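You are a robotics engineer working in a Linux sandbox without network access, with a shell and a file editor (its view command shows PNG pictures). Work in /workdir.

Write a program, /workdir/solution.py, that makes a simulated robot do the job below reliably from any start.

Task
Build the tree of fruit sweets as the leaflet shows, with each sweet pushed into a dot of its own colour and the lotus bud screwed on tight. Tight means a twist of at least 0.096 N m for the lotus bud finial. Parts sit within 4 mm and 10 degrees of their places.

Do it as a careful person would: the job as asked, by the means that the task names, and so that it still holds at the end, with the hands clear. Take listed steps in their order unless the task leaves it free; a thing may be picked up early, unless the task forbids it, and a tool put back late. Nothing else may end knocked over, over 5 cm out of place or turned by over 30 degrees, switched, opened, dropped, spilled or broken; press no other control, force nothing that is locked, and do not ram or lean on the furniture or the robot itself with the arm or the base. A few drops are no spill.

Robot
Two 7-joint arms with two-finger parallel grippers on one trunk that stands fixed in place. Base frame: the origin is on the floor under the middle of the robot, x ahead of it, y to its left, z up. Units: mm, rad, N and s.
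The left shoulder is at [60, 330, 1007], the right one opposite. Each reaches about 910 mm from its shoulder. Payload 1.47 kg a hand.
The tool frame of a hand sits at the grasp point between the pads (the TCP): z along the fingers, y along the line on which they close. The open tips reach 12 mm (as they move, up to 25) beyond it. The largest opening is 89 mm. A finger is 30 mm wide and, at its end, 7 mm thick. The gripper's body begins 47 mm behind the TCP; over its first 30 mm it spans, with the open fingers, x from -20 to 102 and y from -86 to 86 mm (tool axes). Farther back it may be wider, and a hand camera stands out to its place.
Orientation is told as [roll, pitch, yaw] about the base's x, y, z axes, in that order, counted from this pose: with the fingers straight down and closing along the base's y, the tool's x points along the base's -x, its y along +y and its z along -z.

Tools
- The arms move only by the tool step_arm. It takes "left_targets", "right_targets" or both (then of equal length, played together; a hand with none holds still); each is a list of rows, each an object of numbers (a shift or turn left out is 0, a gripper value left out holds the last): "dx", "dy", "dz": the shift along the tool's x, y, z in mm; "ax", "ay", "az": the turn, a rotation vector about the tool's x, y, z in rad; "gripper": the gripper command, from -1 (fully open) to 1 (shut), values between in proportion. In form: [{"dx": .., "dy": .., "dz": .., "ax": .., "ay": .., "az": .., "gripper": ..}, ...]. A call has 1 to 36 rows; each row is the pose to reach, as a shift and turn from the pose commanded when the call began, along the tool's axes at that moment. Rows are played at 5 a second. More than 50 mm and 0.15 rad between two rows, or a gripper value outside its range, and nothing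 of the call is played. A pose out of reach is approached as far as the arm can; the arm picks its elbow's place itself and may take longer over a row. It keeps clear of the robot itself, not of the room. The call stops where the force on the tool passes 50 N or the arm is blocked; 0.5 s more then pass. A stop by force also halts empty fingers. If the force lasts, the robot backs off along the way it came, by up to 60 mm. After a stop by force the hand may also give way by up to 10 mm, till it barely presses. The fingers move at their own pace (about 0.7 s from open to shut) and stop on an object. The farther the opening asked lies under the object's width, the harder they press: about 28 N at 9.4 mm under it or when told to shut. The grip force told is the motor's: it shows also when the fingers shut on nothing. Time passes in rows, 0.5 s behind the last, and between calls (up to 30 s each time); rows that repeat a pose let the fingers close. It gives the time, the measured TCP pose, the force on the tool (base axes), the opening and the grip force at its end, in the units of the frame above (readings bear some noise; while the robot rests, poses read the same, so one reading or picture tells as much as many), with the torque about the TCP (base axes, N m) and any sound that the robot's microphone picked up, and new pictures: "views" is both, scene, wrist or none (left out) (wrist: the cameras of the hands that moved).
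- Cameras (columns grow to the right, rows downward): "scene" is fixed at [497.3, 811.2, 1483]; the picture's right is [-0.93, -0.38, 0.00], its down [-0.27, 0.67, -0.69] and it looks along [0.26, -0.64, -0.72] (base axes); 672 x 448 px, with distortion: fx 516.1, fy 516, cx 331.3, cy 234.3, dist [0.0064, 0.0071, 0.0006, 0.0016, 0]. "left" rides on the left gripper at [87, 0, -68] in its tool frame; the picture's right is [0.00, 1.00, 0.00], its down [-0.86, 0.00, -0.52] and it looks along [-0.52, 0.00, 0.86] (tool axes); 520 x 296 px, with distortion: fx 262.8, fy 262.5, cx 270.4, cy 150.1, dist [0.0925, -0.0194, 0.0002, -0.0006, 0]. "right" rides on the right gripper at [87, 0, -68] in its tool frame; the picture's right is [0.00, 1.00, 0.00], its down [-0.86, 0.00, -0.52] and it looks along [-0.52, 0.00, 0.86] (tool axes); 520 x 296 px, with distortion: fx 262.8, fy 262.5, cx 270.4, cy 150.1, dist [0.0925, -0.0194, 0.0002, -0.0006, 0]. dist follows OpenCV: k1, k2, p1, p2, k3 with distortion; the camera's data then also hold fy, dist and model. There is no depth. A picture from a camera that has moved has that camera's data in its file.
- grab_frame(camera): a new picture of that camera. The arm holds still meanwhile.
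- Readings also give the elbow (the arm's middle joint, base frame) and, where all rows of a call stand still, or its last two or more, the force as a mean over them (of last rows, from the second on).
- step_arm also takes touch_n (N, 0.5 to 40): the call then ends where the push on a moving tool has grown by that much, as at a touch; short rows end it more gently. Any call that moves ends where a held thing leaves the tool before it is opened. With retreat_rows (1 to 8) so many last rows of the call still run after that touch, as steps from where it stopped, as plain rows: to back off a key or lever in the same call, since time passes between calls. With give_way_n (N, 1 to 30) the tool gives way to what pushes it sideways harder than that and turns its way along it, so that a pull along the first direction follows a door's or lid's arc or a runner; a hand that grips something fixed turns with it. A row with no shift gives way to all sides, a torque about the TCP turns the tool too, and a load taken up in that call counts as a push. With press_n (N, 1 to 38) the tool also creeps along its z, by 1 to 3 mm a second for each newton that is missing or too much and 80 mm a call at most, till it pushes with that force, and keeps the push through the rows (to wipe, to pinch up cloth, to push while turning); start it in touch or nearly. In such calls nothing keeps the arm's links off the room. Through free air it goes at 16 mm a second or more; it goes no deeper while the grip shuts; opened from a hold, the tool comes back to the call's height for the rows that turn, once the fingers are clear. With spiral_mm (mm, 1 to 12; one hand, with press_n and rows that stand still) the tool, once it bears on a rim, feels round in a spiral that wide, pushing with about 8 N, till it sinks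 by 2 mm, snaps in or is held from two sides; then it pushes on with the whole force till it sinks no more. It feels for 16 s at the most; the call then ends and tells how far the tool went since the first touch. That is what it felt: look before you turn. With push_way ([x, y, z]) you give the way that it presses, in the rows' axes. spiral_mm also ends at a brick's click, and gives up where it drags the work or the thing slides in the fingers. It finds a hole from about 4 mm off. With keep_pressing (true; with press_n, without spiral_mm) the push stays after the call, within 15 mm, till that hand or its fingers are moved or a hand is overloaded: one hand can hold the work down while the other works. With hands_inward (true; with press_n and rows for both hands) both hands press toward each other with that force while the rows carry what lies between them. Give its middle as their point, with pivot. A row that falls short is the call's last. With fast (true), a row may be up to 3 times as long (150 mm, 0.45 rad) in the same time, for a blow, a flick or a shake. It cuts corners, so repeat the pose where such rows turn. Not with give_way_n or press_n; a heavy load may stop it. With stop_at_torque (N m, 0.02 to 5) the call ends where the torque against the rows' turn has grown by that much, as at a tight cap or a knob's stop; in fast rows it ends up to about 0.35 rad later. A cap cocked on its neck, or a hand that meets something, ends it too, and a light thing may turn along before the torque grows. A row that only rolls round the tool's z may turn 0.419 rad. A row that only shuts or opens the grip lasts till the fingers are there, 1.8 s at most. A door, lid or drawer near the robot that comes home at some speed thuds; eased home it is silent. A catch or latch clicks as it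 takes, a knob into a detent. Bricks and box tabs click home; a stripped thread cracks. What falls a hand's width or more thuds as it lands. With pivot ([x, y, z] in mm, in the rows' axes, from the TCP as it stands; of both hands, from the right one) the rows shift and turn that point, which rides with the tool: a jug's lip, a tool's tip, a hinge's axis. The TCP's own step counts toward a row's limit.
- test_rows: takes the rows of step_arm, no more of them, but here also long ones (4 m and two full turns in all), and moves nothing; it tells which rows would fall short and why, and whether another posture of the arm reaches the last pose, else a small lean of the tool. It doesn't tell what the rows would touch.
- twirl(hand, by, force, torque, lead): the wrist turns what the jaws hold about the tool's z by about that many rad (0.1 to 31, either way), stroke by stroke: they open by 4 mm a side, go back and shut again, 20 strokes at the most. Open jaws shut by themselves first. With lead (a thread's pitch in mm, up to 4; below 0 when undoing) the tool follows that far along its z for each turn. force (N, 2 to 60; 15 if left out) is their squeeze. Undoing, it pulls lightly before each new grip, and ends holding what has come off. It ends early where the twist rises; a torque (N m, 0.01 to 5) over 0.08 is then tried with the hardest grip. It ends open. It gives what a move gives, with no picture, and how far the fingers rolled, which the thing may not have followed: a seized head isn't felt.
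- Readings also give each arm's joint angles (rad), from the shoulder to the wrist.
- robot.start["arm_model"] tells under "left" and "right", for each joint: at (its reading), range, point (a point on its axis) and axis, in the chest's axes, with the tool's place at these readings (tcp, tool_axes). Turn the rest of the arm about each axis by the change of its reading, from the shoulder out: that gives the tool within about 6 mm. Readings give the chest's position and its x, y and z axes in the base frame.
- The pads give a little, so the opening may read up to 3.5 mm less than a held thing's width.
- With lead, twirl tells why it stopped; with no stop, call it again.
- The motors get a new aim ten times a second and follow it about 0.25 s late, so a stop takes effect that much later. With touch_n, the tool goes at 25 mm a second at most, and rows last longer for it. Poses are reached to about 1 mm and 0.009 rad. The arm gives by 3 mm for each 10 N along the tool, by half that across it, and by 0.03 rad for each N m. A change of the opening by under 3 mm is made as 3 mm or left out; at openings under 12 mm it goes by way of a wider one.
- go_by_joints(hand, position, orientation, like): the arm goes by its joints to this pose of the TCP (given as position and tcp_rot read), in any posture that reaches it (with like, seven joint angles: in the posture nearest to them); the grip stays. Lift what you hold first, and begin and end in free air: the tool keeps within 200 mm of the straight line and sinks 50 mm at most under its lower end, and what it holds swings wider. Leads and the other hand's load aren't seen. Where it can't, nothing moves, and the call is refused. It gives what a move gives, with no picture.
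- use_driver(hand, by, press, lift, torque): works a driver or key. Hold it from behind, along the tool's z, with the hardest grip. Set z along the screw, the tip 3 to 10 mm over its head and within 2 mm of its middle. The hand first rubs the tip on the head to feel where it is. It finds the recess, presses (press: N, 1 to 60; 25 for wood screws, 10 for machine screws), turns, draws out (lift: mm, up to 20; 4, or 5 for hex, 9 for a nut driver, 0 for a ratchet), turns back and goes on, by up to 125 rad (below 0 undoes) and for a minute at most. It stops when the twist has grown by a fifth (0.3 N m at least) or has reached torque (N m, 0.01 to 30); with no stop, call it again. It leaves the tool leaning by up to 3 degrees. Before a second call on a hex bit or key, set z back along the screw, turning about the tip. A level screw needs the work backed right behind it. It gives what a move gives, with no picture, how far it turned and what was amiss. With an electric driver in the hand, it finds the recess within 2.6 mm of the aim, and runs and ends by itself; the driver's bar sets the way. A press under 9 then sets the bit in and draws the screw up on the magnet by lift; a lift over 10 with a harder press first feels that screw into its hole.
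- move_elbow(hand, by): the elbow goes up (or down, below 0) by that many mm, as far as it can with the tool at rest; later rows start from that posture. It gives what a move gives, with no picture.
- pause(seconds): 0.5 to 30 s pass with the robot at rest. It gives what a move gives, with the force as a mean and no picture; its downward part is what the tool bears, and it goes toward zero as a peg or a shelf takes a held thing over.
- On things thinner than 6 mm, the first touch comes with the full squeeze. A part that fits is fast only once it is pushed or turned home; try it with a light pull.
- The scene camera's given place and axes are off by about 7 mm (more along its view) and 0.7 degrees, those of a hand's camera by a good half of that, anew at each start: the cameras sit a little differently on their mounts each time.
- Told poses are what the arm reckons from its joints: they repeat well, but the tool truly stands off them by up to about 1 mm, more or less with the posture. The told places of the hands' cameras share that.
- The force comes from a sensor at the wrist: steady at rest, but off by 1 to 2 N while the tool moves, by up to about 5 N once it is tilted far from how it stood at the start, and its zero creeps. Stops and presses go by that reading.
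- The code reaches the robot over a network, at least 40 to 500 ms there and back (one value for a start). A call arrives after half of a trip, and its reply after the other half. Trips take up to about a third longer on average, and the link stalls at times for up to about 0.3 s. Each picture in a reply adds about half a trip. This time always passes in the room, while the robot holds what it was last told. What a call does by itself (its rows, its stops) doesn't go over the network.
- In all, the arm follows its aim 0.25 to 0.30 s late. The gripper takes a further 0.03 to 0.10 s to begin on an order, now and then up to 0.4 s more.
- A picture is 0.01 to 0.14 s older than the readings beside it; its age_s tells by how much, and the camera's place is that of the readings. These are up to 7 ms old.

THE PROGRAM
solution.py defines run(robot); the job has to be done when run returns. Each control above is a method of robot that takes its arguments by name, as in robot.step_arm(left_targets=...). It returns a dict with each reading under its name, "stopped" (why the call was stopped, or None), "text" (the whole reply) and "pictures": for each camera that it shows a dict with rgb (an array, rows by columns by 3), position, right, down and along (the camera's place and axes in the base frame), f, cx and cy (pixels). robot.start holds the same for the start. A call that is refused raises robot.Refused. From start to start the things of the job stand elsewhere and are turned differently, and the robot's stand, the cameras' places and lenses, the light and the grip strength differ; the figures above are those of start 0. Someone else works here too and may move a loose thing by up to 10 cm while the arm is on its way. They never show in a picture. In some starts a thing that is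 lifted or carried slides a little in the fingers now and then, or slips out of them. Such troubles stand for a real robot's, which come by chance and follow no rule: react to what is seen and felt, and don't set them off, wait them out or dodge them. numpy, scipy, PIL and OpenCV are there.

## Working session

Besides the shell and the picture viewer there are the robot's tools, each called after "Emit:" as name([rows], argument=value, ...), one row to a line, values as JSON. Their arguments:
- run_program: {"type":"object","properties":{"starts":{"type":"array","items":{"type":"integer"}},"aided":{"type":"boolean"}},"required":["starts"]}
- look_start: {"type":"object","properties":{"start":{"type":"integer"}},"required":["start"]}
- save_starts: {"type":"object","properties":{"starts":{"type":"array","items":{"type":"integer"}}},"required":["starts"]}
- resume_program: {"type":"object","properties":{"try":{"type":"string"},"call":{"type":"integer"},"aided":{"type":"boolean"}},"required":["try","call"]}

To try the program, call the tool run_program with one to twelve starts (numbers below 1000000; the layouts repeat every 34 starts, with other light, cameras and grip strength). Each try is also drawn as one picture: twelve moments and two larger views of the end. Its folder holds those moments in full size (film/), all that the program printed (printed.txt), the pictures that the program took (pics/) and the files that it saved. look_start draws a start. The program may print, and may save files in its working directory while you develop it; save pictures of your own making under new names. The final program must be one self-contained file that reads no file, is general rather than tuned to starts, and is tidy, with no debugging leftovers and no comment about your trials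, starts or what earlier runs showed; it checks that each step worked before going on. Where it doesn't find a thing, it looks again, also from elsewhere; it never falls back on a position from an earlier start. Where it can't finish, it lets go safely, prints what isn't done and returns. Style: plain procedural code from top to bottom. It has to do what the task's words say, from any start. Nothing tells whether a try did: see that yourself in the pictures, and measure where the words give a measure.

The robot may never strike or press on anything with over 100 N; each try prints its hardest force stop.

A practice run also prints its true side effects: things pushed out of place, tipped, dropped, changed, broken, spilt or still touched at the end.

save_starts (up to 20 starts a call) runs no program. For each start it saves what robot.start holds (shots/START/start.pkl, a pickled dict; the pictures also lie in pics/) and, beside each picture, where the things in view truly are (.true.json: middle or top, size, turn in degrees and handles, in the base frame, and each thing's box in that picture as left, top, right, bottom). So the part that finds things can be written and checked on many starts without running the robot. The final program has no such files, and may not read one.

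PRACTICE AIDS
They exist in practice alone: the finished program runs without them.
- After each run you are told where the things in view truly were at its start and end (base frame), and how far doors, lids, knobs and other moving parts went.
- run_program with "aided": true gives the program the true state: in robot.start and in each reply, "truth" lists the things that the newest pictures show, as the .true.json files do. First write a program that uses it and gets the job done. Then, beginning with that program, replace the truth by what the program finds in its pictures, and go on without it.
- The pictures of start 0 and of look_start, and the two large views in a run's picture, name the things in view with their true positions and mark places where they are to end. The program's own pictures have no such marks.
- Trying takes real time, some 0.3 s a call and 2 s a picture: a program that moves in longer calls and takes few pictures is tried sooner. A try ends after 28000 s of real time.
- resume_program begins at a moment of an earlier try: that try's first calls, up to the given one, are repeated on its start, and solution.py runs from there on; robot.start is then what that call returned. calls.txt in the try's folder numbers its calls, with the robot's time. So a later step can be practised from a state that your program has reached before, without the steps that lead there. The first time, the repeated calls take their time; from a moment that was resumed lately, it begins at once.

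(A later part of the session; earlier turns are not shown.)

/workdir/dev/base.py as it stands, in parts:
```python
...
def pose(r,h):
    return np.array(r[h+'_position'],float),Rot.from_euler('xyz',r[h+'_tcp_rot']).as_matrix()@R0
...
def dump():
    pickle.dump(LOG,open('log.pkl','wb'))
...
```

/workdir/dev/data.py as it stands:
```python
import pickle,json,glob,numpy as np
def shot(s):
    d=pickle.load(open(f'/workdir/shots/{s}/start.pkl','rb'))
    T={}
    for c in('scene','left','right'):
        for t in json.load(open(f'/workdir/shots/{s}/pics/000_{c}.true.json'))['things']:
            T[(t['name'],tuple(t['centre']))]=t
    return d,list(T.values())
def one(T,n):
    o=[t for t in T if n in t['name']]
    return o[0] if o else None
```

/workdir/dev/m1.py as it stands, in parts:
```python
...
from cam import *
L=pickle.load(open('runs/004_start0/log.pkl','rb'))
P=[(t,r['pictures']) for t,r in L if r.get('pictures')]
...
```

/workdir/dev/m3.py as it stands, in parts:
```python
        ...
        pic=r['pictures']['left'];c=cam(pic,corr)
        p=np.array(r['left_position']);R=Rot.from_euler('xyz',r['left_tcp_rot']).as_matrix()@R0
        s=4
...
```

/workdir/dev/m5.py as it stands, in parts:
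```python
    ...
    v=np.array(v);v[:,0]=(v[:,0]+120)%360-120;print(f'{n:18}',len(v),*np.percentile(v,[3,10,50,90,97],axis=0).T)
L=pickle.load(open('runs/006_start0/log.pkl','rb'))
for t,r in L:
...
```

```bash
cd /workdir; mkdir -p src; cat > src/vision.py <<'E'
import itertools
from types import SimpleNamespace

import cv2
import numpy as np
from scipy.optimize import least_squares
from scipy.spatial.transform import Rotation

TABLE = 720.0
UP = np.array([0.0, 0.0, 1.0])
HUES = {'purple': (-85, -42), 'pink': (-42, -6), 'red': (-6, 19), 'orange': (19, 38), 'yellow': (38, 62),
        'green': (66, 135)}
TINTS = {'purple': (0.55, 0.18, 0.53), 'pink': (1.7, 0.85, 1.15), 'red': (1.2, 0.2, 0.05), 'orange': (1.5, 0.85, 0.1),
         'yellow': (1.5, 1.2, 0.1), 'green': (0.43, 0.74, 0.12), 'grey': (1.0, 1.0, 1.0)}


def heading_vector(angle):
    return np.stack([np.cos(angle), np.sin(angle), np.zeros_like(angle)], -1)


def ring(radius, height=0.0, count=48, phase=0.0):
    return radius * heading_vector(phase + np.arange(count) * 2 * np.pi / count) + height * UP


def lathe(profile):
    return np.vstack([ring(radius, height) for height, radius in profile])


def camera(picture, mount):
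    u, _, v = np.linalg.svd(np.array([picture['right'], picture['down'], picture['along']], float).T)
    axes = u @ v
    return SimpleNamespace(picture=picture, origin=np.array(picture['position']) + axes @ mount[:3],
                           axes=axes @ Rotation.from_rotvec(mount[3:]).as_matrix())


def project(view, points):
    """Pixels of points in the base frame; what lies behind or far beside the camera lands outside the picture."""
    picture = view.picture
    local = (np.asarray(points, float) - view.origin) @ view.axes
    depth = np.maximum(local[..., 2], 1e-3)
    x, y = np.clip(local[..., 0] / depth, -1.5, 1.5), np.clip(local[..., 1] / depth, -1.5, 1.5)
    k1, k2, p1, p2, k3 = picture['dist']
    r2 = np.minimum(x * x + y * y, 2.0)
    gain = 1 + r2 * (k1 + r2 * (k2 + r2 * k3))
    return np.stack([picture['f'] * (x * gain + 2 * p1 * x * y + p2 * (r2 + 2 * x * x)) + picture['cx'],
                     picture['fy'] * (y * gain + 2 * p2 * x * y + p1 * (r2 + 2 * y * y)) + picture['cy']], -1)


def sample(image, pixels, outside=0.0):
    return cv2.remap(image, pixels.astype(np.float32), None, cv2.INTER_LINEAR, borderValue=(outside,) * 3)


def table_grid(step):
    return np.stack(np.meshgrid(np.arange(480, 980, step), np.arange(-520, 760, step), [0.0], indexing='ij'), -1)[:, :, 0]


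def table_white(picture):
    """The colour of the bare grey table in this camera."""
    pixels = project(camera(picture, np.zeros(6)), table_grid(10)[5:40] + TABLE * UP)
    colours = sample(picture['rgb'], pixels).reshape(-1, 3)
    return np.median(colours[(colours.min(1) > 0.65 * colours.max(1)) & (colours.min(1) > 45)], 0)


def make_view(picture, mount, white):
    view = camera(picture, mount)
    view.rgb = cv2.GaussianBlur((picture['rgb'] / white).astype(np.float32), (0, 0), 0.7)
    hue, saturation, value = cv2.split(cv2.cvtColor(view.rgb, cv2.COLOR_RGB2HSV))
    hue = (hue + 120) % 360 - 120
    vivid = (saturation > 0.3) & (value * saturation > 0.13)
    masks = {name: vivid & (hue >= low) & (hue < high) for name, (low, high) in HUES.items()}
    masks['grey'] = (saturation < 0.3) & (value > 0.4)
    masks['fruit'] = vivid & ~masks['green']
    masks['gold'] = vivid & (hue > 30) & (hue < 62)
    view.masks = {name: mask.astype(np.float32) for name, mask in masks.items()}
    return view


def outline_shift(view, cloud, inside, outside, span):
    """How far (pixels) the outline of a convex body lies from that of the cloud; None if it is not clearly seen."""
    weights = np.subtract(TINTS[inside], TINTS[outside])
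    weights -= weights.mean()
    field = view.rgb @ (weights / (weights @ weights)).astype(np.float32)
    normals = ring(1, count=40)[:, :2]
    pixels = project(view, cloud)
    rim = pixels[(pixels @ normals.T).argmax(0)]
    design = np.c_[normals, np.ones(len(normals))]
    scale = view.picture['f'] / max((cloud.mean(0) - view.origin) @ view.axes[:, 2], 30)
    shift = np.zeros(2)
    for reach in (span * scale + 2, span * scale / 2 + 2, scale + 2):
        steps = np.arange(-reach, reach, 0.5)
        profiles = sample(field, rim[:, None] + shift + steps[:, None] * normals[:, None], np.nan)
        fall = np.nan_to_num(profiles[:, :-3] - profiles[:, 3:])
        peak = fall.max(1)
        near = abs(np.arange(fall.shape[1]) - fall.argmax(1)[:, None]) < 6
        share = np.maximum(fall - 0.5 * peak[:, None], 0) * near + 1e-9
        offsets = share @ (steps[:-3] + 0.75) / share.sum(1)
        strong = (peak > max(0.05, 0.25 * np.percentile(peak, 75))) & np.isfinite(profiles).all(1)
        if strong.mean() < 0.6:
            return None
        fit = np.zeros(3)
        for width in (reach, reach / 2, reach / 4, 0.6, 0.6):
            trust = strong / (1 + ((offsets - design @ fit) / width) ** 2) ** 2
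            fit = np.linalg.solve(design.T * trust @ design + np.diag([1e-3, 1e-3, 1]), design.T * trust @ offsets)
        shift += fit[:2]
    agree = strong & (abs(offsets - design @ fit) < 0.5 + 0.4 * scale)
    return shift if agree.mean() > 0.62 and abs(fit[2]) < 0.8 + 1.2 * scale else None
E
cat > dev/m6.py <<'E'
import sys,pickle;sys.path.insert(0,'src')
from vision import *
np.set_printoptions(suppress=True,precision=3,linewidth=200)
TI={'large':(82,90,('yellow','red')*3),'medium':(51,120,('orange','purple')*3),'small':(34,90,('pink',)*3)}
def load(run):
    L=pickle.load(open(f'runs/{run}/log.pkl','rb'));return L
L4=load('004_start0');wh={c:table_white(L4[0][1]['pictures'][c]) for c in('left','right')}
print(L4[0][1]['pictures']['left']['right'],wh)
tiers={'large':[779,398,-90,735],'medium':[808,-13,-101,735],'small':[589,361,-95,735],'tree':[607,175.5,-80,787]}
mount={'left':np.zeros(6),'right':np.zeros(6)}
pics=[]
for run in('004_start0','005_start0','006_start0'):
    moved=run=='006_start0'
    for i,(t,r) in enumerate(load(run)):
        if run=='005_start0' and i>24: break
        for c,p in (r.get('pictures') or {}).items():
            if c!='scene': pics.append((run,i,t,c,p,['medium','small','tree'] if moved else ['medium','small','large']))
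names=list(tiers);rad={'large':82.,'medium':51.,'small':34.}
def dots(n,T,rad):
    k='large' if n=='tree' else n
    return ring(rad[k],T[3],len(TI[k][2]),np.radians(T[2]+TI[k][1]))+[T[0],T[1],0],TI[k][2]
for it in range(2):
    obs=[]
    for run,i,t,c,p,ns in pics:
        v=make_view(p,mount[c],wh[c])
        for n in ns:
            P,cols=dots(n,tiers[n],rad)
            for k in range(len(P)):
                s=outline_shift(v,ring(14)+P[k],cols[k],'green',6 if it==0 else 3)
                if s is not None: obs.append((c,p,n,k,project(v,P[k])+s,(run,i,t)))
    def unpack(x):
        m={'left':x[:6]*[1,1,1,.001,.001,.001],'right':x[6:12]*[1,1,1,.001,.001,.001]}
        T={n:[*x[12+3*j:15+3*j],tiers[n][3]] for j,n in enumerate(names)}
        return m,T,dict(zip(rad,x[24:27]))
    def res(x):
        m,T,rd=unpack(x)
        return np.concatenate([project(camera(p,m[c]),dots(n,T[n],rd)[0][k])-uv for c,p,n,k,uv,_ in obs])
    r=least_squares(res,np.r_[np.zeros(12),np.array([tiers[n][:3] for n in names]).ravel(),list(rad.values())],loss='soft_l1',f_scale=.5)
    mount,tiers,rad=unpack(r.x);print(len(obs),mount,tiers,rad,np.std(r.fun))
f=r.fun.reshape(-1,2)
import collections
g=collections.defaultdict(list)
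for o,e in zip(obs,f): g[(o[5],o[0],o[2])].append(e)
for k,v in g.items(): print(k,len(v),np.mean(v,0),np.std(v,0))
pickle.dump((mount,wh),open('dev/cal0.pkl','wb'))
E
time python dev/m6.py
```

```text
[0.002 1.    0.001] {'left': array([105., 103.,  89.]), 'right': array([89., 94., 84.])}
256 {'left': array([ 3.905,  1.607,  5.987, -0.008, -0.002, -0.001]), 'right': array([-3.395, -0.346, -6.922, -0.   ,  0.003, -0.002])} {'large': [np.float64(779.4132835671267), np.float64(397.21658306942777), np.float64(-90.24578218666585), 735], 'medium': [np.float64(808.9596626680722), np.float64(-13.292134890775822), np.float64(-101.58644393428841), 735], 'small': [np.float64(588.8261032869613), np.float64(360.7921728055636), np.float64(-94.541951024245), 735], 'tree': [np.float64(606.8173851888586), np.float64(175.66279779290076), np.float64(-78.67356933955725), 787]} {'large': np.float64(82.02338516396055), 'medium': np.float64(52.66313129593488), 'small': np.float64(34.040533053189606)} 0.8964515913095685
258 {'left': array([ 3.945,  1.471,  6.056, -0.008, -0.002, -0.002]), 'right': array([-3.694, -0.304, -7.022, -0.   ,  0.004, -0.002])} {'large': [np.float64(779.3851089943573), np.float64(397.2225778547699), np.float64(-90.25108629429324), 735], 'medium': [np.float64(808.9914054760146), np.float64(-13.27156261081259), np.float64(-101.64534387675424), 735], 'small': [np.float64(588.849167515785), np.float64(360.75615731275445), np.float64(-94.59359260991472), 735], 'tree': [np.float64(606.8362045323704), np.float64(175.6458153442381), np.float64(-78.63226331602564), 787]} {'large': np.float64(81.98584512416714), 'medium': np.float64(52.6721324910131), 'small': np.float64(33.90824658017772)} 0.6699015168510356
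(('004_start0', 0, ''), 'right', 'medium') 3 [-0.191  0.065] [0.161 0.058]
(('004_start0', 0, ''), 'left', 'medium') 3 [0.096 0.125] [0.213 0.236]
(('004_start0', 0, ''), 'left', 'small') 2 [-0.169  0.179] [0.047 0.057]
(('004_start0', 0, ''), 'left', 'large') 4 [-0.327 -0.086] [0.061 0.147]
(('004_start0', 1, 'leaflet'), 'left', 'medium') 2 [0.649 0.308] [0.158 0.264]
(('004_start0', 1, 'leaflet'), 'left', 'large') 2 [0.575 0.324] [0.014 0.03 ]
(('004_start0', 5, 'ped'), 'left', 'medium') 3 [1.129 0.518] [0.54  0.466]
(('004_start0', 5, 'ped'), 'left', 'large') 1 [-0.743  0.167] [0. 0.]
(('004_start0', 6, 'ped'), 'left', 'medium') 2 [0.797 0.758] [0.284 0.295]
(('004_start0', 6, 'ped'), 'left', 'large') 1 [-0.441  1.122] [0. 0.]
(('004_start0', 8, 'large'), 'left', 'large') 5 [-0.333 -0.038] [0.278 0.322]
(('004_start0', 9, 'large'), 'left', 'large') 2 [ 0.099 -0.227] [0.03  0.075]
(('004_start0', 11, 'small'), 'left', 'small') 2 [0.222 0.613] [0.15  0.173]
(('004_start0', 11, 'small'), 'left', 'large') 2 [0.062 0.013] [0.166 0.054]
(('004_start0', 12, 'small'), 'left', 'small') 2 [0.748 0.127] [0.397 0.175]
(('004_start0', 12, 'small'), 'left', 'large') 5 [ 0.129 -0.212] [0.154 0.086]
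(('004_start0', 13, 'bud'), 'left', 'small') 1 [ 0.226 -1.304] [0. 0.]
(('004_start0', 13, 'bud'), 'left', 'large') 5 [ 0.463 -0.546] [0.148 0.073]
(('004_start0', 14, 'bud'), 'left', 'small') 1 [ 0.318 -1.172] [0. 0.]
(('004_start0', 14, 'bud'), 'left', 'large') 2 [ 0.242 -0.654] [0.091 0.11 ]
(('004_start0', 16, 'tray'), 'right', 'medium') 5 [-0.259 -0.207] [0.325 0.23 ]
(('004_start0', 17, 'tray'), 'right', 'medium') 4 [ 0.084 -0.953] [0.312 0.268]
(('004_start0', 19, 'medium'), 'right', 'medium') 4 [ 0.875 -1.843] [0.39  0.586]
(('005_start0', 0, 'start'), 'right', 'medium') 3 [-0.191  0.065] [0.161 0.058]
(('005_start0', 0, 'start'), 'left', 'medium') 3 [0.096 0.125] [0.213 0.236]
(('005_start0', 0, 'start'), 'left', 'small') 2 [-0.169  0.179] [0.047 0.057]
(('005_start0', 0, 'start'), 'left', 'large') 4 [-0.327 -0.086] [0.061 0.147]
(('005_start0', 2, 'flip'), 'left', 'small') 2 [-0.173 -0.235] [0.16  0.002]
(('005_start0', 2, 'flip'), 'left', 'large') 1 [-0.108 -0.711] [0. 0.]
(('005_start0', 3, 'cal'), 'left', 'small') 3 [-0.251 -0.254] [0.14  0.092]
(('005_start0', 3, 'cal'), 'left', 'large') 1 [-0.184 -1.098] [0. 0.]
(('005_start0', 4, 'cal'), 'left', 'small') 2 [-0.682  0.295] [0.22 0.04]
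(('005_start0', 4, 'cal'), 'left', 'large') 2 [-0.948 -0.496] [0.213 0.09 ]
(('005_start0', 5, 'cal'), 'left', 'small') 2 [0.275 0.763] [0.053 0.232]
(('005_start0', 5, 'cal'), 'left', 'large') 2 [0.181 1.233] [0.138 0.232]
(('005_start0', 6, 'cal'), 'left', 'small') 3 [-0.653  0.426] [0.131 0.108]
(('005_start0', 6, 'cal'), 'left', 'large') 1 [-0.255  0.189] [0. 0.]
(('005_start0', 7, 'cal'), 'left', 'large') 6 [-0.256  0.638] [0.265 0.247]
(('005_start0', 8, 'cal'), 'left', 'small') 3 [-0.485  0.266] [0.266 0.065]
(('005_start0', 8, 'cal'), 'left', 'large') 3 [ 0.022 -0.025] [0.073 0.215]
(('005_start0', 9, 'cal'), 'left', 'large') 5 [-0.341  0.483] [0.061 0.135]
(('005_start0', 10, 'cal'), 'left', 'small') 2 [-0.252  0.35 ] [0.016 0.146]
(('005_start0', 10, 'cal'), 'left', 'large') 5 [0.041 0.423] [0.089 0.076]
(('005_start0', 11, 'ped'), 'left', 'medium') 2 [-0.292 -0.24 ] [0.27  0.123]
(('005_start0', 11, 'ped'), 'left', 'small') 1 [-0.61  0.13] [0. 0.]
(('005_start0', 11, 'ped'), 'left', 'large') 1 [-0.018  0.076] [0. 0.]
(('005_start0', 12, 'ped'), 'left', 'medium') 1 [-0.563 -0.876] [0. 0.]
(('005_start0', 12, 'ped'), 'left', 'large') 1 [ 0.134 -0.358] [0. 0.]
(('005_start0', 18, 'lift'), 'left', 'medium') 1 [-0.622 -0.752] [0. 0.]
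(('005_start0', 18, 'lift'), 'left', 'large') 1 [-0.046 -0.23 ] [0. 0.]
(('005_start0', 24, 'up'), 'left', 'small') 2 [-0.644 -0.14 ] [0.196 0.058]
(('006_start0', 0, 'start'), 'left', 'small') 2 [-0.696  0.035] [0.174 0.045]
(('006_start0', 0, 'start'), 'left', 'tree') 6 [-1.54   0.243] [0.62  0.437]
(('006_start0', 2, ''), 'left', 'medium') 3 [ 0.256 -0.372] [0.964 0.6  ]
(('006_start0', 2, ''), 'left', 'tree') 5 [ 0.175 -0.324] [0.39  0.217]
(('006_start0', 3, 'above'), 'right', 'medium') 1 [0.101 0.097] [0. 0.]
(('006_start0', 3, 'above'), 'right', 'tree') 1 [0.026 0.215] [0. 0.]
(('006_start0', 10, 'lift'), 'right', 'tree') 2 [ 0.007 -0.405] [0.156 0.049]
(('006_start0', 11, 'over'), 'right', 'medium') 4 [-0.346 -0.609] [0.249 0.192]
(('006_start0', 11, 'over'), 'right', 'small') 1 [-0.562 -0.436] [0. 0.]
(('006_start0', 11, 'over'), 'right', 'tree') 4 [-0.321 -1.03 ] [0.341 0.21 ]
(('006_start0', 12, 'over'), 'right', 'medium') 4 [-0.226 -0.572] [0.308 0.184]
(('006_start0', 12, 'over'), 'right', 'tree') 3 [-0.295 -1.142] [0.407 0.322]
(('006_start0', 13, 'snap'), 'left', 'medium') 3 [ 0.592 -0.164] [0.958 0.629]
(('006_start0', 13, 'snap'), 'left', 'tree') 5 [ 0.591 -0.114] [0.399 0.184]
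(('006_start0', 27, 'snap'), 'right', 'medium') 2 [ 0.006 -0.551] [0.302 0.056]
(('006_start0', 27, 'snap'), 'right', 'tree') 1 [-0.448 -1.148] [0. 0.]
(('006_start0', 28, 'snap'), 'left', 'medium') 3 [ 0.59 -0.26] [0.979 0.634]
(('006_start0', 28, 'snap'), 'left', 'tree') 5 [ 0.537 -0.164] [0.133 0.168]
(('006_start0', 31, ''), 'right', 'medium') 4 [-0.347 -0.015] [0.239 0.16 ]
(('006_start0', 31, ''), 'right', 'small') 2 [-0.498  0.163] [0.197 0.   ]
(('006_start0', 31, ''), 'right', 'tree') 5 [-0.351 -0.298] [0.235 0.118]
(('006_start0', 34, 'above'), 'right', 'medium') 3 [-0.029 -0.206] [0.312 0.381]
(('006_start0', 35, 'at'), 'right', 'medium') 1 [ 0.641 -0.212] [0. 0.]
(('006_start0', 36, 'grip'), 'right', 'medium') 1 [0.067 0.111] [0. 0.]
(('006_start0', 41, 'lift'), 'right', 'medium') 3 [0.44  0.268] [0.334 0.331]
(('006_start0', 41, 'lift'), 'right', 'tree') 2 [0.3   0.803] [0.112 0.086]
(('006_start0', 42, 'over'), 'right', 'small') 1 [-0.019  1.253] [0. 0.]
(('006_start0', 42, 'over'), 'right', 'tree') 1 [-0.669  1.701] [0. 0.]
(('006_start0', 43, 'over'), 'right', 'small') 2 [0.644 1.293] [0.068 0.02 ]
(('006_start0', 43, 'over'), 'right', 'tree') 1 [0.047 1.88 ] [0. 0.]
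(('006_start0', 44, 'snap'), 'left', 'tree') 3 [ 0.519 -0.252] [0.122 0.143]
(('006_start0', 58, 'snap'), 'right', 'small') 2 [0.485 1.533] [0.131 0.043]
(('006_start0', 58, 'snap'), 'right', 'tree') 1 [0.091 2.589] [0. 0.]
(('006_start0', 59, 'snap'), 'left', 'medium') 2 [-0.1   -0.258] [1.387 0.652]
(('006_start0', 59, 'snap'), 'left', 'tree') 3 [0.14  0.186] [0.101 0.058]
(('006_start0', 62, ''), 'right', 'small') 1 [0.063 0.808] [0. 0.]
(('006_start0', 62, ''), 'right', 'tree') 2 [-0.098  1.525] [0.027 0.049]
(('006_start0', 63, 'above'), 'right', 'tree') 1 [-1.157 -0.379] [0. 0.]
(('006_start0', 70, 'lift'), 'right', 'medium') 1 [0.532 0.175] [0. 0.]
(('006_start0', 70, 'lift'), 'right', 'tree') 3 [-0.791  0.008] [0.305 0.087]
(('006_start0', 71, 'over'), 'right', 'medium') 2 [0.282 0.686] [0.131 0.319]
(('006_start0', 71, 'over'), 'right', 'small') 2 [0.374 1.   ] [0.075 0.026]
(('006_start0', 71, 'over'), 'right', 'tree') 1 [-0.686  0.481] [0. 0.]
(('006_start0', 72, 'over'), 'right', 'medium') 1 [0.764 0.691] [0. 0.]
(('006_start0', 72, 'over'), 'right', 'small') 2 [0.17  1.204] [0.062 0.08 ]
(('006_start0', 72, 'over'), 'right', 'tree') 1 [-0.964  0.806] [0. 0.]
(('006_start0', 73, 'snap'), 'left', 'medium') 2 [ 0.031 -0.474] [1.038 0.665]
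(('006_start0', 73, 'snap'), 'left', 'tree') 5 [ 0.688 -1.002] [0.465 0.442]
(('006_start0', 87, 'snap'), 'right', 'small') 2 [0.048 1.239] [0.048 0.117]
(('006_start0', 87, 'snap'), 'right', 'tree') 1 [1.322 0.076] [0. 0.]
(('006_start0', 88, 'snap'), 'left', 'tree') 5 [ 0.683 -0.647] [1.118 0.699]
(('006_start0', 91, ''), 'right', 'medium') 2 [0.205 0.798] [0.1   0.259]
(('006_start0', 91, ''), 'right', 'small') 2 [0.339 1.081] [0.088 0.024]
(('006_start0', 91, ''), 'right', 'tree') 2 [0.928 1.035] [0.009 0.725]
real	0m48.752s
user	0m27.897s
sys	0m0.347s
```

```bash
cd /workdir; cat > dev/m7.py <<'E'
import sys,pickle;sys.path.insert(0,'src')
from vision import *
mount,wh=pickle.load(open('dev/cal0.pkl','rb'))
L4=pickle.load(open('runs/004_start0/log.pkl','rb'));L6=pickle.load(open('runs/006_start0/log.pkl','rb'));L7=pickle.load(open('runs/007_start0/log.pkl','rb'));L8=pickle.load(open('runs/008_start0/log.pkl','rb'))
def side(L,i,c,xy,z0,half=22,hi=55,s=6):
    p=L[i][1]['pictures'][c];v=camera(p,mount[c]);C=np.array([*xy,z0])
    d=C-v.origin;el=np.degrees(np.arctan2(-d[2]-15,np.hypot(*d[:2])));e=np.array([-d[1],d[0],0])/np.hypot(*d[:2])
    a,z=np.meshgrid(np.arange(-half,half,1/s),np.arange(hi,-15,-1/s))
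    im=cv2.remap(p['rgb'],project(v,C+a[...,None]*e+z[...,None]*UP).astype(np.float32),None,cv2.INTER_CUBIC)
    im=(255*(im/255.)**.7).astype(np.uint8)
    for k in range(-20,21,10): im[:,(k+half)*s]=(0,0,255) if k else (0,255,255)
    for k in range(-10,hi,10): im[(hi-k)*s]=(0,0,255) if k else (0,255,255)
    cv2.putText(im,f'{el:.0f}',(3,15),0,.5,(255,255,255))
    return im
print([(i,t,list(r['pictures'])) for i,(t,r) in enumerate(L7) if r.get('pictures')])
g=lambda i,j:np.array([624,-61])+44*(i*np.array([np.cos(.035),np.sin(.035)])+j*np.array([-np.sin(.035),np.cos(.035)]))
ims=[side(L6,73,'left',(633.7,253.5),787),side(L6,88,'left',(580.3,98.5),787),side(L6,44,'left',(580.3,98.5),787)]
ims+=[side(L4,17,'right',g(i,j),742) for i,j in((1,0),(0,1),(0,0),(1,-1),(1,1),(0,2),(1,2),(-1,0))]
ims+=[side(L4,14,'left',(581,472),720),side(L4,13,'left',(581,472),720)]
i=[i for i,(t,r) in enumerate(L7) if 'right' in (r.get('pictures') or {})]
ims+=[side(L7,i[-2],'right',(607,175.5),952),side(L7,i[-1],'right',(607,175.5),952)]
ims+=[ims[0]*0]*(-len(ims)%6)
cv2.imwrite('v/a.png',np.vstack([np.hstack(ims[k:k+6]) for k in range(0,len(ims),6)])[...,::-1])
E
python dev/m7.py
```

```text
[(0, 'start', ['right']), (3, 'above', ['right']), (4, 'at', ['right']), (5, 'grip', ['right']), (9, 'over', ['scene', 'right']), (11, 'down', ['scene', 'right']), (14, '', ['right']), (16, 'above', ['left']), (17, 'at', ['left']), (18, 'grip', ['left']), (22, 'over', ['scene', 'left']), (24, 'down', ['scene', 'left']), (27, '', ['left']), (29, 'bud', ['left']), (30, 'bud', ['left']), (31, 'grip', ['left']), (32, 'lift', ['left']), (34, 'over', ['scene', 'left']), (37, '', ['right']), (38, 'over', ['left']), (39, 'snap', ['right']), (46, 'snap', ['right'])]
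```

View /workdir/v/a.png

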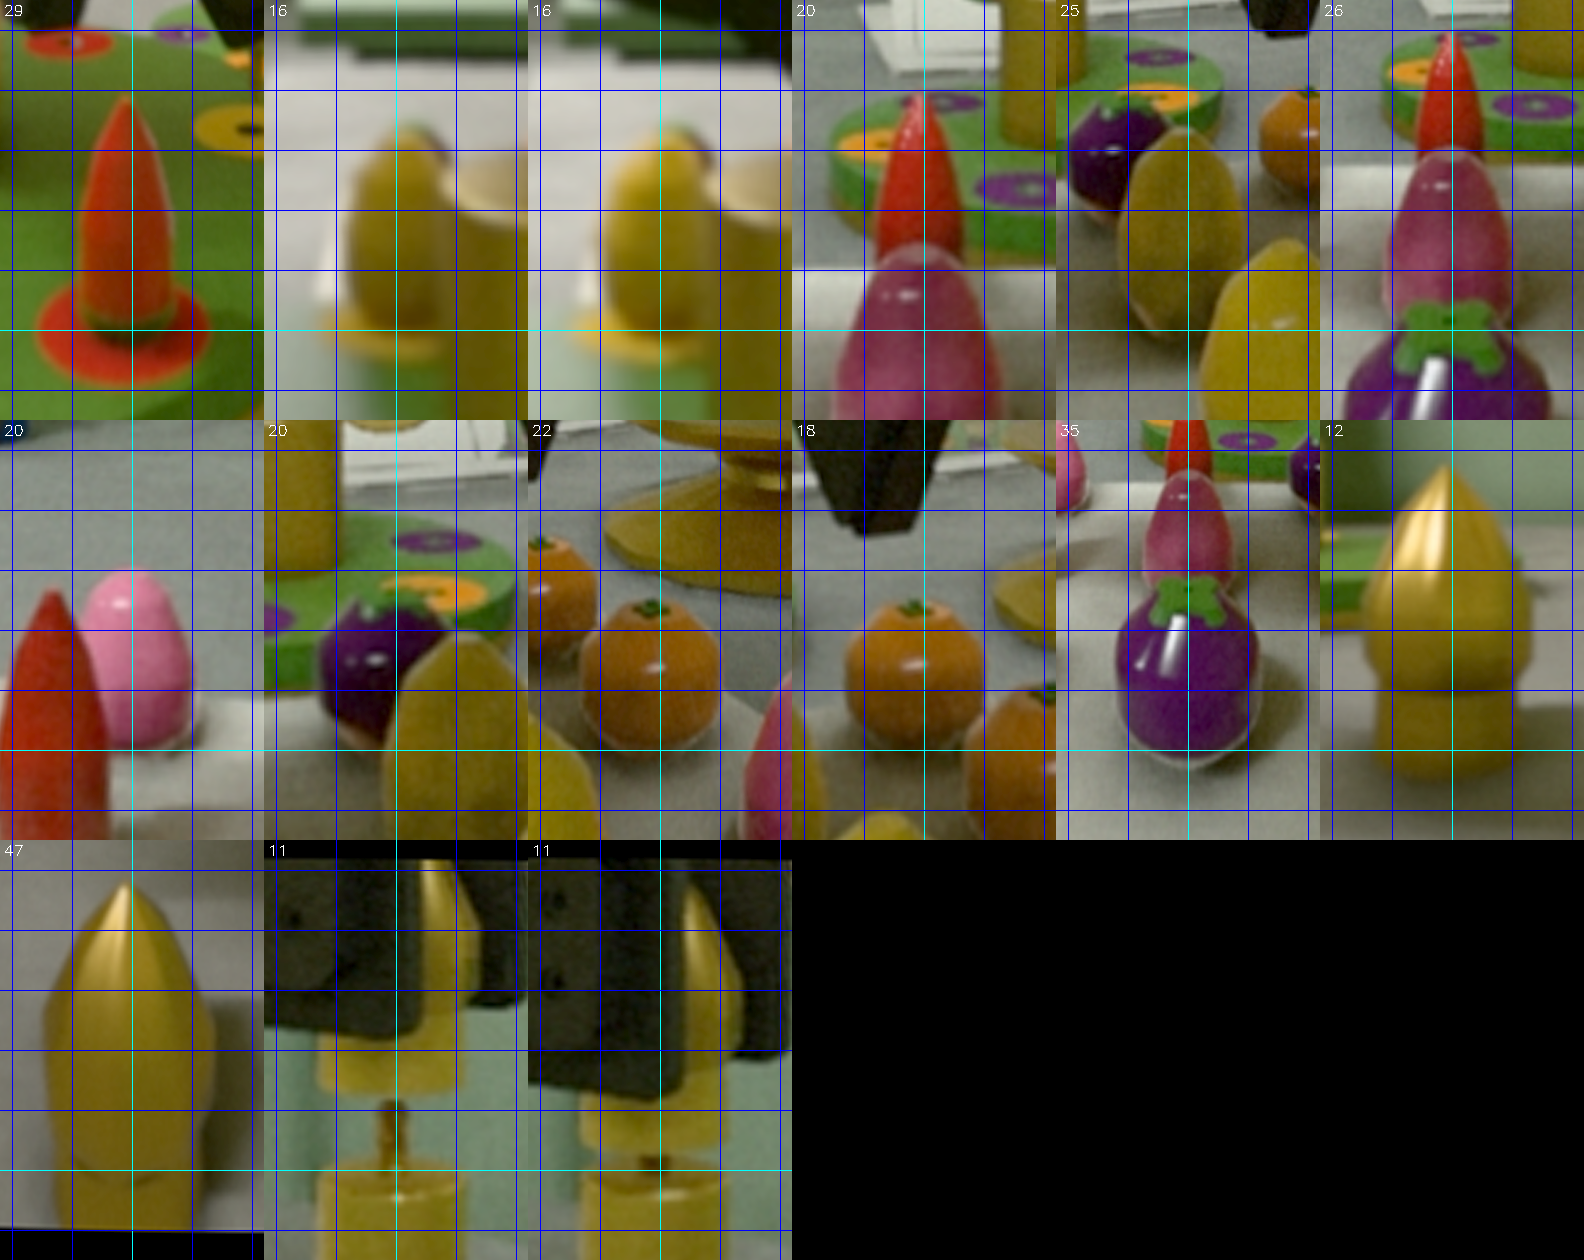

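```bash
cd /workdir; cat > src/find.py <<'E'
from vision import *
#--
PLATE_HEIGHT, PLATE_RADIUS = 52.0, 67.0
DISC, POST, PEG = 15.0, 60.0, 13.0
TIERS = {
    'large tier': SimpleNamespace(radius=100, post=20, ring=82, phase=0, dots=('yellow', 'red') * 3),
    'medium tier': SimpleNamespace(radius=70, post=20, ring=52.5, phase=np.pi / 6, dots=('orange', 'purple') * 3),
    'small tier': SimpleNamespace(radius=50, post=12.5, ring=34, phase=0, dots=('pink',) * 3)}
SWEETS = {
    'red': SimpleNamespace(name='chilli', waist=10, profile=((3, 7), (6, 8), (12, 8), (20, 7), (30, 4.3), (39, 0.7))),
    'yellow': SimpleNamespace(name='mango', waist=13, profile=((0, 4), (3, 7.5), (8, 9.8), (13, 10.5), (19, 9.8), (27, 6.5), (33, 1))),
    'orange': SimpleNamespace(name='orange', waist=11, profile=((0, 4), (2, 7.5), (6, 10.8), (11, 12), (16, 10.8), (20, 7.5), (22.5, 3))),
    'purple': SimpleNamespace(name='mangosteen', waist=11.5, profile=((0, 4), (2, 7.7), (6, 11), (11.5, 12.3), (17, 11), (21, 7.5))),
    'pink': SimpleNamespace(name='rose apple', waist=8, profile=((0, 6), (2, 9.3), (7, 10.8), (14, 9.8), (23, 6.8), (28, 2.5)))}
BUD = ((0, 12), (12, 12), (22, 14.3), (35, 9.5), (48, 0.3))
PEDESTAL = ((0, 62), (PLATE_HEIGHT - 3, 66), (PLATE_HEIGHT, 66))
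BLOCK_TOP, PITCH, PIN = 22.0, 44.0, 14.0
HOLES = np.array([(PITCH * i, PITCH * j, BLOCK_TOP) for i in (-1, 0, 1) for j in (-2, -1, 0, 1, 2)])


def place(points, pose):
    """Points of a thing in the base frame; a pose is x, y, z of its foot and its turn about the vertical."""
    return points @ Rotation.from_rotvec(pose[3] * UP).as_matrix().T + pose[:3]


def dots_of(name):
    tier = TIERS[name]
    return ring(tier.ring, DISC, len(tier.dots), tier.phase)


def best_match(view, pattern, height, turns, allowed=None, step=3.0):
    """Score and pose at which a pattern, a list of (colour, points), agrees best with a view."""
    grid = table_grid(step)
    pixels = {z: project(view, grid + (height + z) * UP) for _, points in pattern for z in set(points[:, 2])}
    maps = {(colour, z): np.pad(sample(view.masks[colour], pixels[z]), 50)
            for colour, points in pattern for z in set(points[:, 2])}
    rows, columns = grid.shape[:2]
    best = (0.0, None)
    for turn in turns:
        score = np.zeros((rows, columns), np.float32)
        for colour, points in pattern:
            for x, y, z in place(points, np.array([0, 0, 0, turn])):
                i, j = 50 + round(x / step), 50 + round(y / step)
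                score += maps[colour, min((level for c, level in maps if c == colour), key=lambda level: abs(level - z))][i:i + rows, j:j + columns] / len(points)
        score = cv2.GaussianBlur(score, (0, 0), 1.0) / len(pattern)
        if allowed is not None:
            score *= allowed(grid)
        i, j = np.unravel_index(score.argmax(), score.shape)
        if score[i, j] > best[0]:
            best = (score[i, j], np.array([*grid[i, j, :2], height, turn]))
    return best


def pattern_of(name):
    if name in TIERS:
        tier = TIERS[name]
        marks = [(colour, np.vstack([dot + ring(9, count=4) for dot, c in zip(dots_of(name), tier.dots) if c == colour]))
                 for colour in dict.fromkeys(tier.dots)]
        leaf = ring(tier.ring + 6, DISC, len(tier.dots), tier.phase + np.pi / len(tier.dots))
        return marks + [('green', leaf)], np.arange(0, 2 * np.pi / 3, 6 / tier.ring)
    if name == 'pedestal':
        return [('gold', ring(62, PLATE_HEIGHT, 16)), ('gold', ring(35, PLATE_HEIGHT, 8)), ('gold', ring(57, 0, 16)),
                ('grey', ring(76, PLATE_HEIGHT, 16))], [0.0]
    if name == 'bud':
        return [('gold', np.vstack([ring(5, z, 4) for z in (8, 22, 34)])), ('grey', ring(32, 22, 12))], [0.0]
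    between = np.array([(PITCH * i, PITCH * j, BLOCK_TOP) for i in (-0.5, 0.5) for j in (-1.5, -0.5, 0.5, 1.5)])
    return [('fruit', HOLES + 11 * UP), ('grey', between)], np.arange(-np.pi / 2, np.pi / 2, 0.06)
E
cat > dev/t1.py <<'E'
import sys,pickle,time;sys.path[:0]=['src','dev']
from find import *
from data import *
np.set_printoptions(suppress=True,precision=1,linewidth=220)
out={}
for s in range(34):
    d,T=shot(s);t0=time.time()
    V={c:make_view(p,np.zeros(6),table_white(p)) for c,p in d['pictures'].items()}
    line=f'{s:2}';got={}
    for n in ['pedestal',*TIERS,'block','bud']:
        pat,turns=pattern_of(n)
        def allowed(g):
            ok=np.ones(g.shape[:2],bool)
            if n=='bud':
                for m,p in got.items(): ok&=np.linalg.norm(g[...,:2]-p[:2],axis=-1)>(TIERS[m].radius if m in TIERS else 67 if m=='pedestal' else 120)+12
            return ok
        r=[best_match(V[c],pat,TABLE,turns,allowed) for c in('left','right','scene')]
        sc,p=max(r,key=lambda x:x[0]);got[n]=p
        t=one(T,n.split()[0]) if n!='block' else None
        if t: e=np.r_[p[:2]-t['centre'][:2],(np.degrees(p[3])-t['yaw']-90+60)%120-60]
        else: e=np.r_[p[:2],np.degrees(p[3])]
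        line+=f" |{n[:3]} "+' '.join(f'{x[0]:.2f}'[1:] for x in r)+' '+' '.join(f'{x:4.0f}' for x in e[:3 if n not in('pedestal','bud') else 2])
    out[s]=got
    print(line,f'{time.time()-t0:.1f}')
pickle.dump(out,open('dev/coarse.pkl','wb'))
E
python dev/t1.py
```

```text
 0 |ped .90 .70 .86   -9   -1 |lar .55 .38 .95   10   -3    0 |med .51 .59 .77   17   -9    2 |sma .86 .51 .88    8   -5    5 |blo .86 .95 .00  639  -73    3 |bud .98 .68 .97  573  467 2.6
 1 |ped .90 .55 .88   -3    1 |lar .52 .30 .92    9    3    1 |med .30 .73 .72    6    0   -1 |sma .85 .52 .89    7    2    0 |blo .78 .98 .99  627 -139   -4 |bud .78 .60 .82  678  530 2.2
 2 |ped .89 .56 .89  -17   18 |lar .63 .36 .92  -18   12    1 |med .42 .71 .72  -20   18   -2 |sma .84 .51 .77   -5   -2    4 |blo .81 .97 .97  633 -106   -7 |bud .95 .76 .91  594  437 2.2
 3 |ped .90 .73 .88   -6    1 |lar .55 .31 .91    7  -13    1 |med .28 .75 .72   -1    3    3 |sma .83 .51 .87   10  -12    2 |blo .88 .98 .99  615 -121    3 |bud .96 .68 .96  576  476 2.0
 4 |ped .87 .57 .87   -1   13 |lar .67 .42 .92   -1    6    1 |med .46 .77 .69    3   -1   -2 |sma .80 .52 .86    3    4   -2 |blo .89 .99 .99  609 -145    6 |bud .73 .69 .95  600  524 2.2
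 5 |ped .90 .33 .88    3   -3 |lar .56 .25 .93    8    8    1 |med .31 .67 .71   19    8    1 |sma .79 .51 .89    8    3    4 |blo .90 .86 .99  639  -85   10 |bud .93 .66 .97  636  509 2.0
 6 |ped .91 .38 .90    5    1 |lar .60 .26 .93   -5   -8    0 |med .41 .56 .74   -5  -16    0 |sma .83 .50 .75    7    3   -5 |blo .91 .96 .97  606 -148    3 |bud .93 .66 .95  627  458 1.9
 7 |ped .90 .74 .85   -6    0 |lar .63 .41 .88  -12    5    0 |med .29 .72 .85   -8    7   -3 |sma .79 .52 .84  -11    4   -3 |blo .78 .99 .96  600 -109   -4 |bud .94 .70 .93  618  509 2.1
 8 |ped .89 .72 .88    2    0 |lar .70 .35 .85   -9   13   -1 |med .41 .73 .83   -3    5   -2 |sma .84 .51 .86   -6   10   -4 |blo .94 .99 .99  615 -118   10 |bud .95 .66 .91  564  473 2.0
 9 |ped .90 .62 .88   -3    0 |lar .68 .33 .93    9    0   -1 |med .54 .77 .81   16  -12   -1 |sma .81 .54 .88    9   -6   -3 |blo .91 .97 .99  615  -91   -4 |bud .99 .68 .99  600  461 1.8
10 |ped .90 .76 .91   12  -24 |lar .46 .28 .94   13  -21    0 |med .42 .73 .74   14  -33   -3 |sma .82 .50 .79    0    3    6 |blo .79 .94 .99  624 -181   -4 |bud .95 .78 .99  558  437 2.0
11 |ped .90 .75 .89  -15   -6 |lar .49 .28 .93    3   -9    0 |med .25 .71 .74    4  -18   -1 |sma .88 .50 .79   -8   -7    0 |blo .90 .99 .00  615 -142    6 |bud .93 .75 .98  648  497 1.9
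12 |ped .90 .79 .85   -5    2 |lar .67 .33 .94   -1  -13   -2 |med .46 .48 .76   -7  -25   -2 |sma .83 .50 .85   -6  -15   -3 |blo .90 .98 .99  594 -169    3 |bud .00 .67 .96  549  407 1.9
13 |ped .90 .44 .88   -2   -5 |lar .63 .30 .91   -3   -2    2 |med .35 .66 .67   -2   -9   -1 |sma .85 .50 .80    3   -2    1 |blo .86 .92 .99  618 -166   -7 |bud .84 .75 .77  744  545 1.3
14 |ped .88 .75 .50   -7    7 |lar .74 .31 .32   -5   -3   -1 |med .45 .72 .71   -8   -2   -3 |sma .89 .51 .62    2   -1   -3 |blo .81 .92 .84  609  -88  -14 |bud .86 .65 .93  576  482 2.1
15 |ped .90 .67 .89   -1   -1 |lar .58 .25 .93    1  -17    1 |med .28 .44 .76    1  -25    1 |sma .84 .47 .88    1  -18   -1 |blo .90 .94 .99  609 -142   -1 |bud .99 .68 .97  549  467 1.9
16 |ped .90 .78 .88   -2    3 |lar .55 .44 .83    4   -6   -1 |med .40 .62 .78    4   -5    3 |sma .86 .53 .81    2    2   -1 |blo .89 .96 .96  624  -82    3 |bud .71 .71 .87  543  437 2.1
17 |ped .90 .69 .85   -4   -1 |lar .57 .40 .93    3   19    1 |med .43 .70 .62  -13   -6   -1 |sma .84 .52 .88    1   12    2 |blo .90 .98 .99  645  -97    3 |bud .98 .69 .95  555  443 2.1
18 |ped .91 .59 .89   -1    0 |lar .77 .29 .80    3   23    3 |med .34 .76 .78    5   12   -3 |sma .87 .51 .86    3    0    2 |blo .89 .97 .99  624  -91   -4 |bud .99 .71 .88  567  413 2.1
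19 |ped .90 .70 .89    7    5 |lar .60 .31 .92   14    8   -1 |med .55 .74 .72    3   -4   -2 |sma .82 .51 .79    6    4    0 |blo .90 .99 .99  642 -139    3 |bud .98 .65 .96  579  467 1.8
20 |ped .90 .70 .88    1    1 |lar .74 .35 .94   14   -9    1 |med .34 .71 .70    6   -1    2 |sma .83 .51 .91   16   -9   -4 |blo .89 .97 .00  627  -91    3 |bud .93 .65 .98  639  515 1.4
21 |ped .90 .58 .87    6   -3 |lar .50 .39 .83    7  -19    0 |med .53 .49 .83    7   -5   -1 |sma .86 .50 .83    5   -2    5 |blo .85 .97 .96  615 -157   -4 |bud .93 .69 .92  600  461 2.1
22 |ped .89 .35 .87  -13   -3 |lar .65 .32 .95   -8    2    0 |med .49 .69 .84   -4    0    0 |sma .80 .50 .87   -7   -1   -5 |blo .92 .91 .99  588  -94   -1 |bud .94 .63 .99  624  518 2.1
23 |ped .88 .45 .87  -12   -2 |lar .47 .24 .92   -1   -8    1 |med .33 .41 .76   -2   -7    1 |sma .76 .46 .90   -3   -7    2 |blo .80 .95 .99  618 -133   -1 |bud .97 .70 .99  567  437 2.2
24 |ped .89 .80 .88  -13    2 |lar .61 .33 .90    2   -5   -1 |med .42 .69 .86    0   -7    1 |sma .84 .52 .85    1   -4    4 |blo .93 .94 .98  618 -127  -11 |bud .93 .69 .92  645  416 2.2
25 |ped .88 .51 .86    5    0 |lar .68 .31 .94    9    1    0 |med .49 .50 .78    6   -1   -3 |sma .76 .50 .77   13    3   11 |blo .80 .97 .00  615 -142   -4 |bud .94 .67 .95  600  464 2.1
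26 |ped .90 .78 .88   -8   -4 |lar .58 .33 .93    3   14    1 |med .68 .56 .75   11   13   -0 |sma .78 .50 .91    5   10    3 |blo .91 .94 .98  627  -67   -7 |bud .94 .70 .98  624  530 2.1
27 |ped .90 .67 .89  -16    0 |lar .50 .38 .94    3   -4    0 |med .50 .71 .74    4   -8   -3 |sma .82 .51 .91    5   -5   -3 |blo .91 .97 .97  609  -97   -4 |bud .94 .60 .99  612  488 1.9
28 |ped .90 .69 .89   -5    2 |lar .63 .33 .77    1   25    2 |med .47 .73 .79    1   12   -0 |sma .79 .51 .82   -2   21    3 |blo .92 .97 .98  630 -115    6 |bud .95 .69 .90  591  476 2.1
29 |ped .90 .80 .85    7    0 |lar .71 .41 .44   16    1   -3 |med .36 .70 .71   23   -8    0 |sma .88 .52 .53   10    3    2 |blo .86 .97 .96  621  -91   -7 |bud .96 .70 .81  612  473 1.9
30 |ped .90 .76 .90  -14   -3 |lar .57 .28 .95  -11   -5    1 |med .52 .74 .74  -14   -8   -2 |sma .85 .50 .79    0   -4    4 |blo .93 .88 .98  612 -112  -11 |bud .94 .67 .95  612  437 2.1
31 |ped .90 .60 .88   -8    0 |lar .63 .40 .91    6   12    3 |med .40 .73 .72   -3   -3   -1 |sma .85 .52 .84    1    0    2 |blo .93 .91 .98  609   59   -4 |bud .97 .69 .99  633  452 1.3
32 |ped .89 .78 .89    7   -2 |lar .56 .41 .91    4   -8    1 |med .37 .68 .68    6  -25    3 |sma .85 .53 .78    7    3    4 |blo .88 .95 .95  630 -163   -4 |bud .94 .70 .96  597  509 1.1
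33 |ped .91 .81 .89   -7    2 |lar .63 .31 .93    8   11   -1 |med .52 .53 .89   -1   10   -2 |sma .85 .50 .73   -1    3    7 |blo .87 .98 .97  618 -127   -7 |bud .95 .65 .94  606  509 1.0
```

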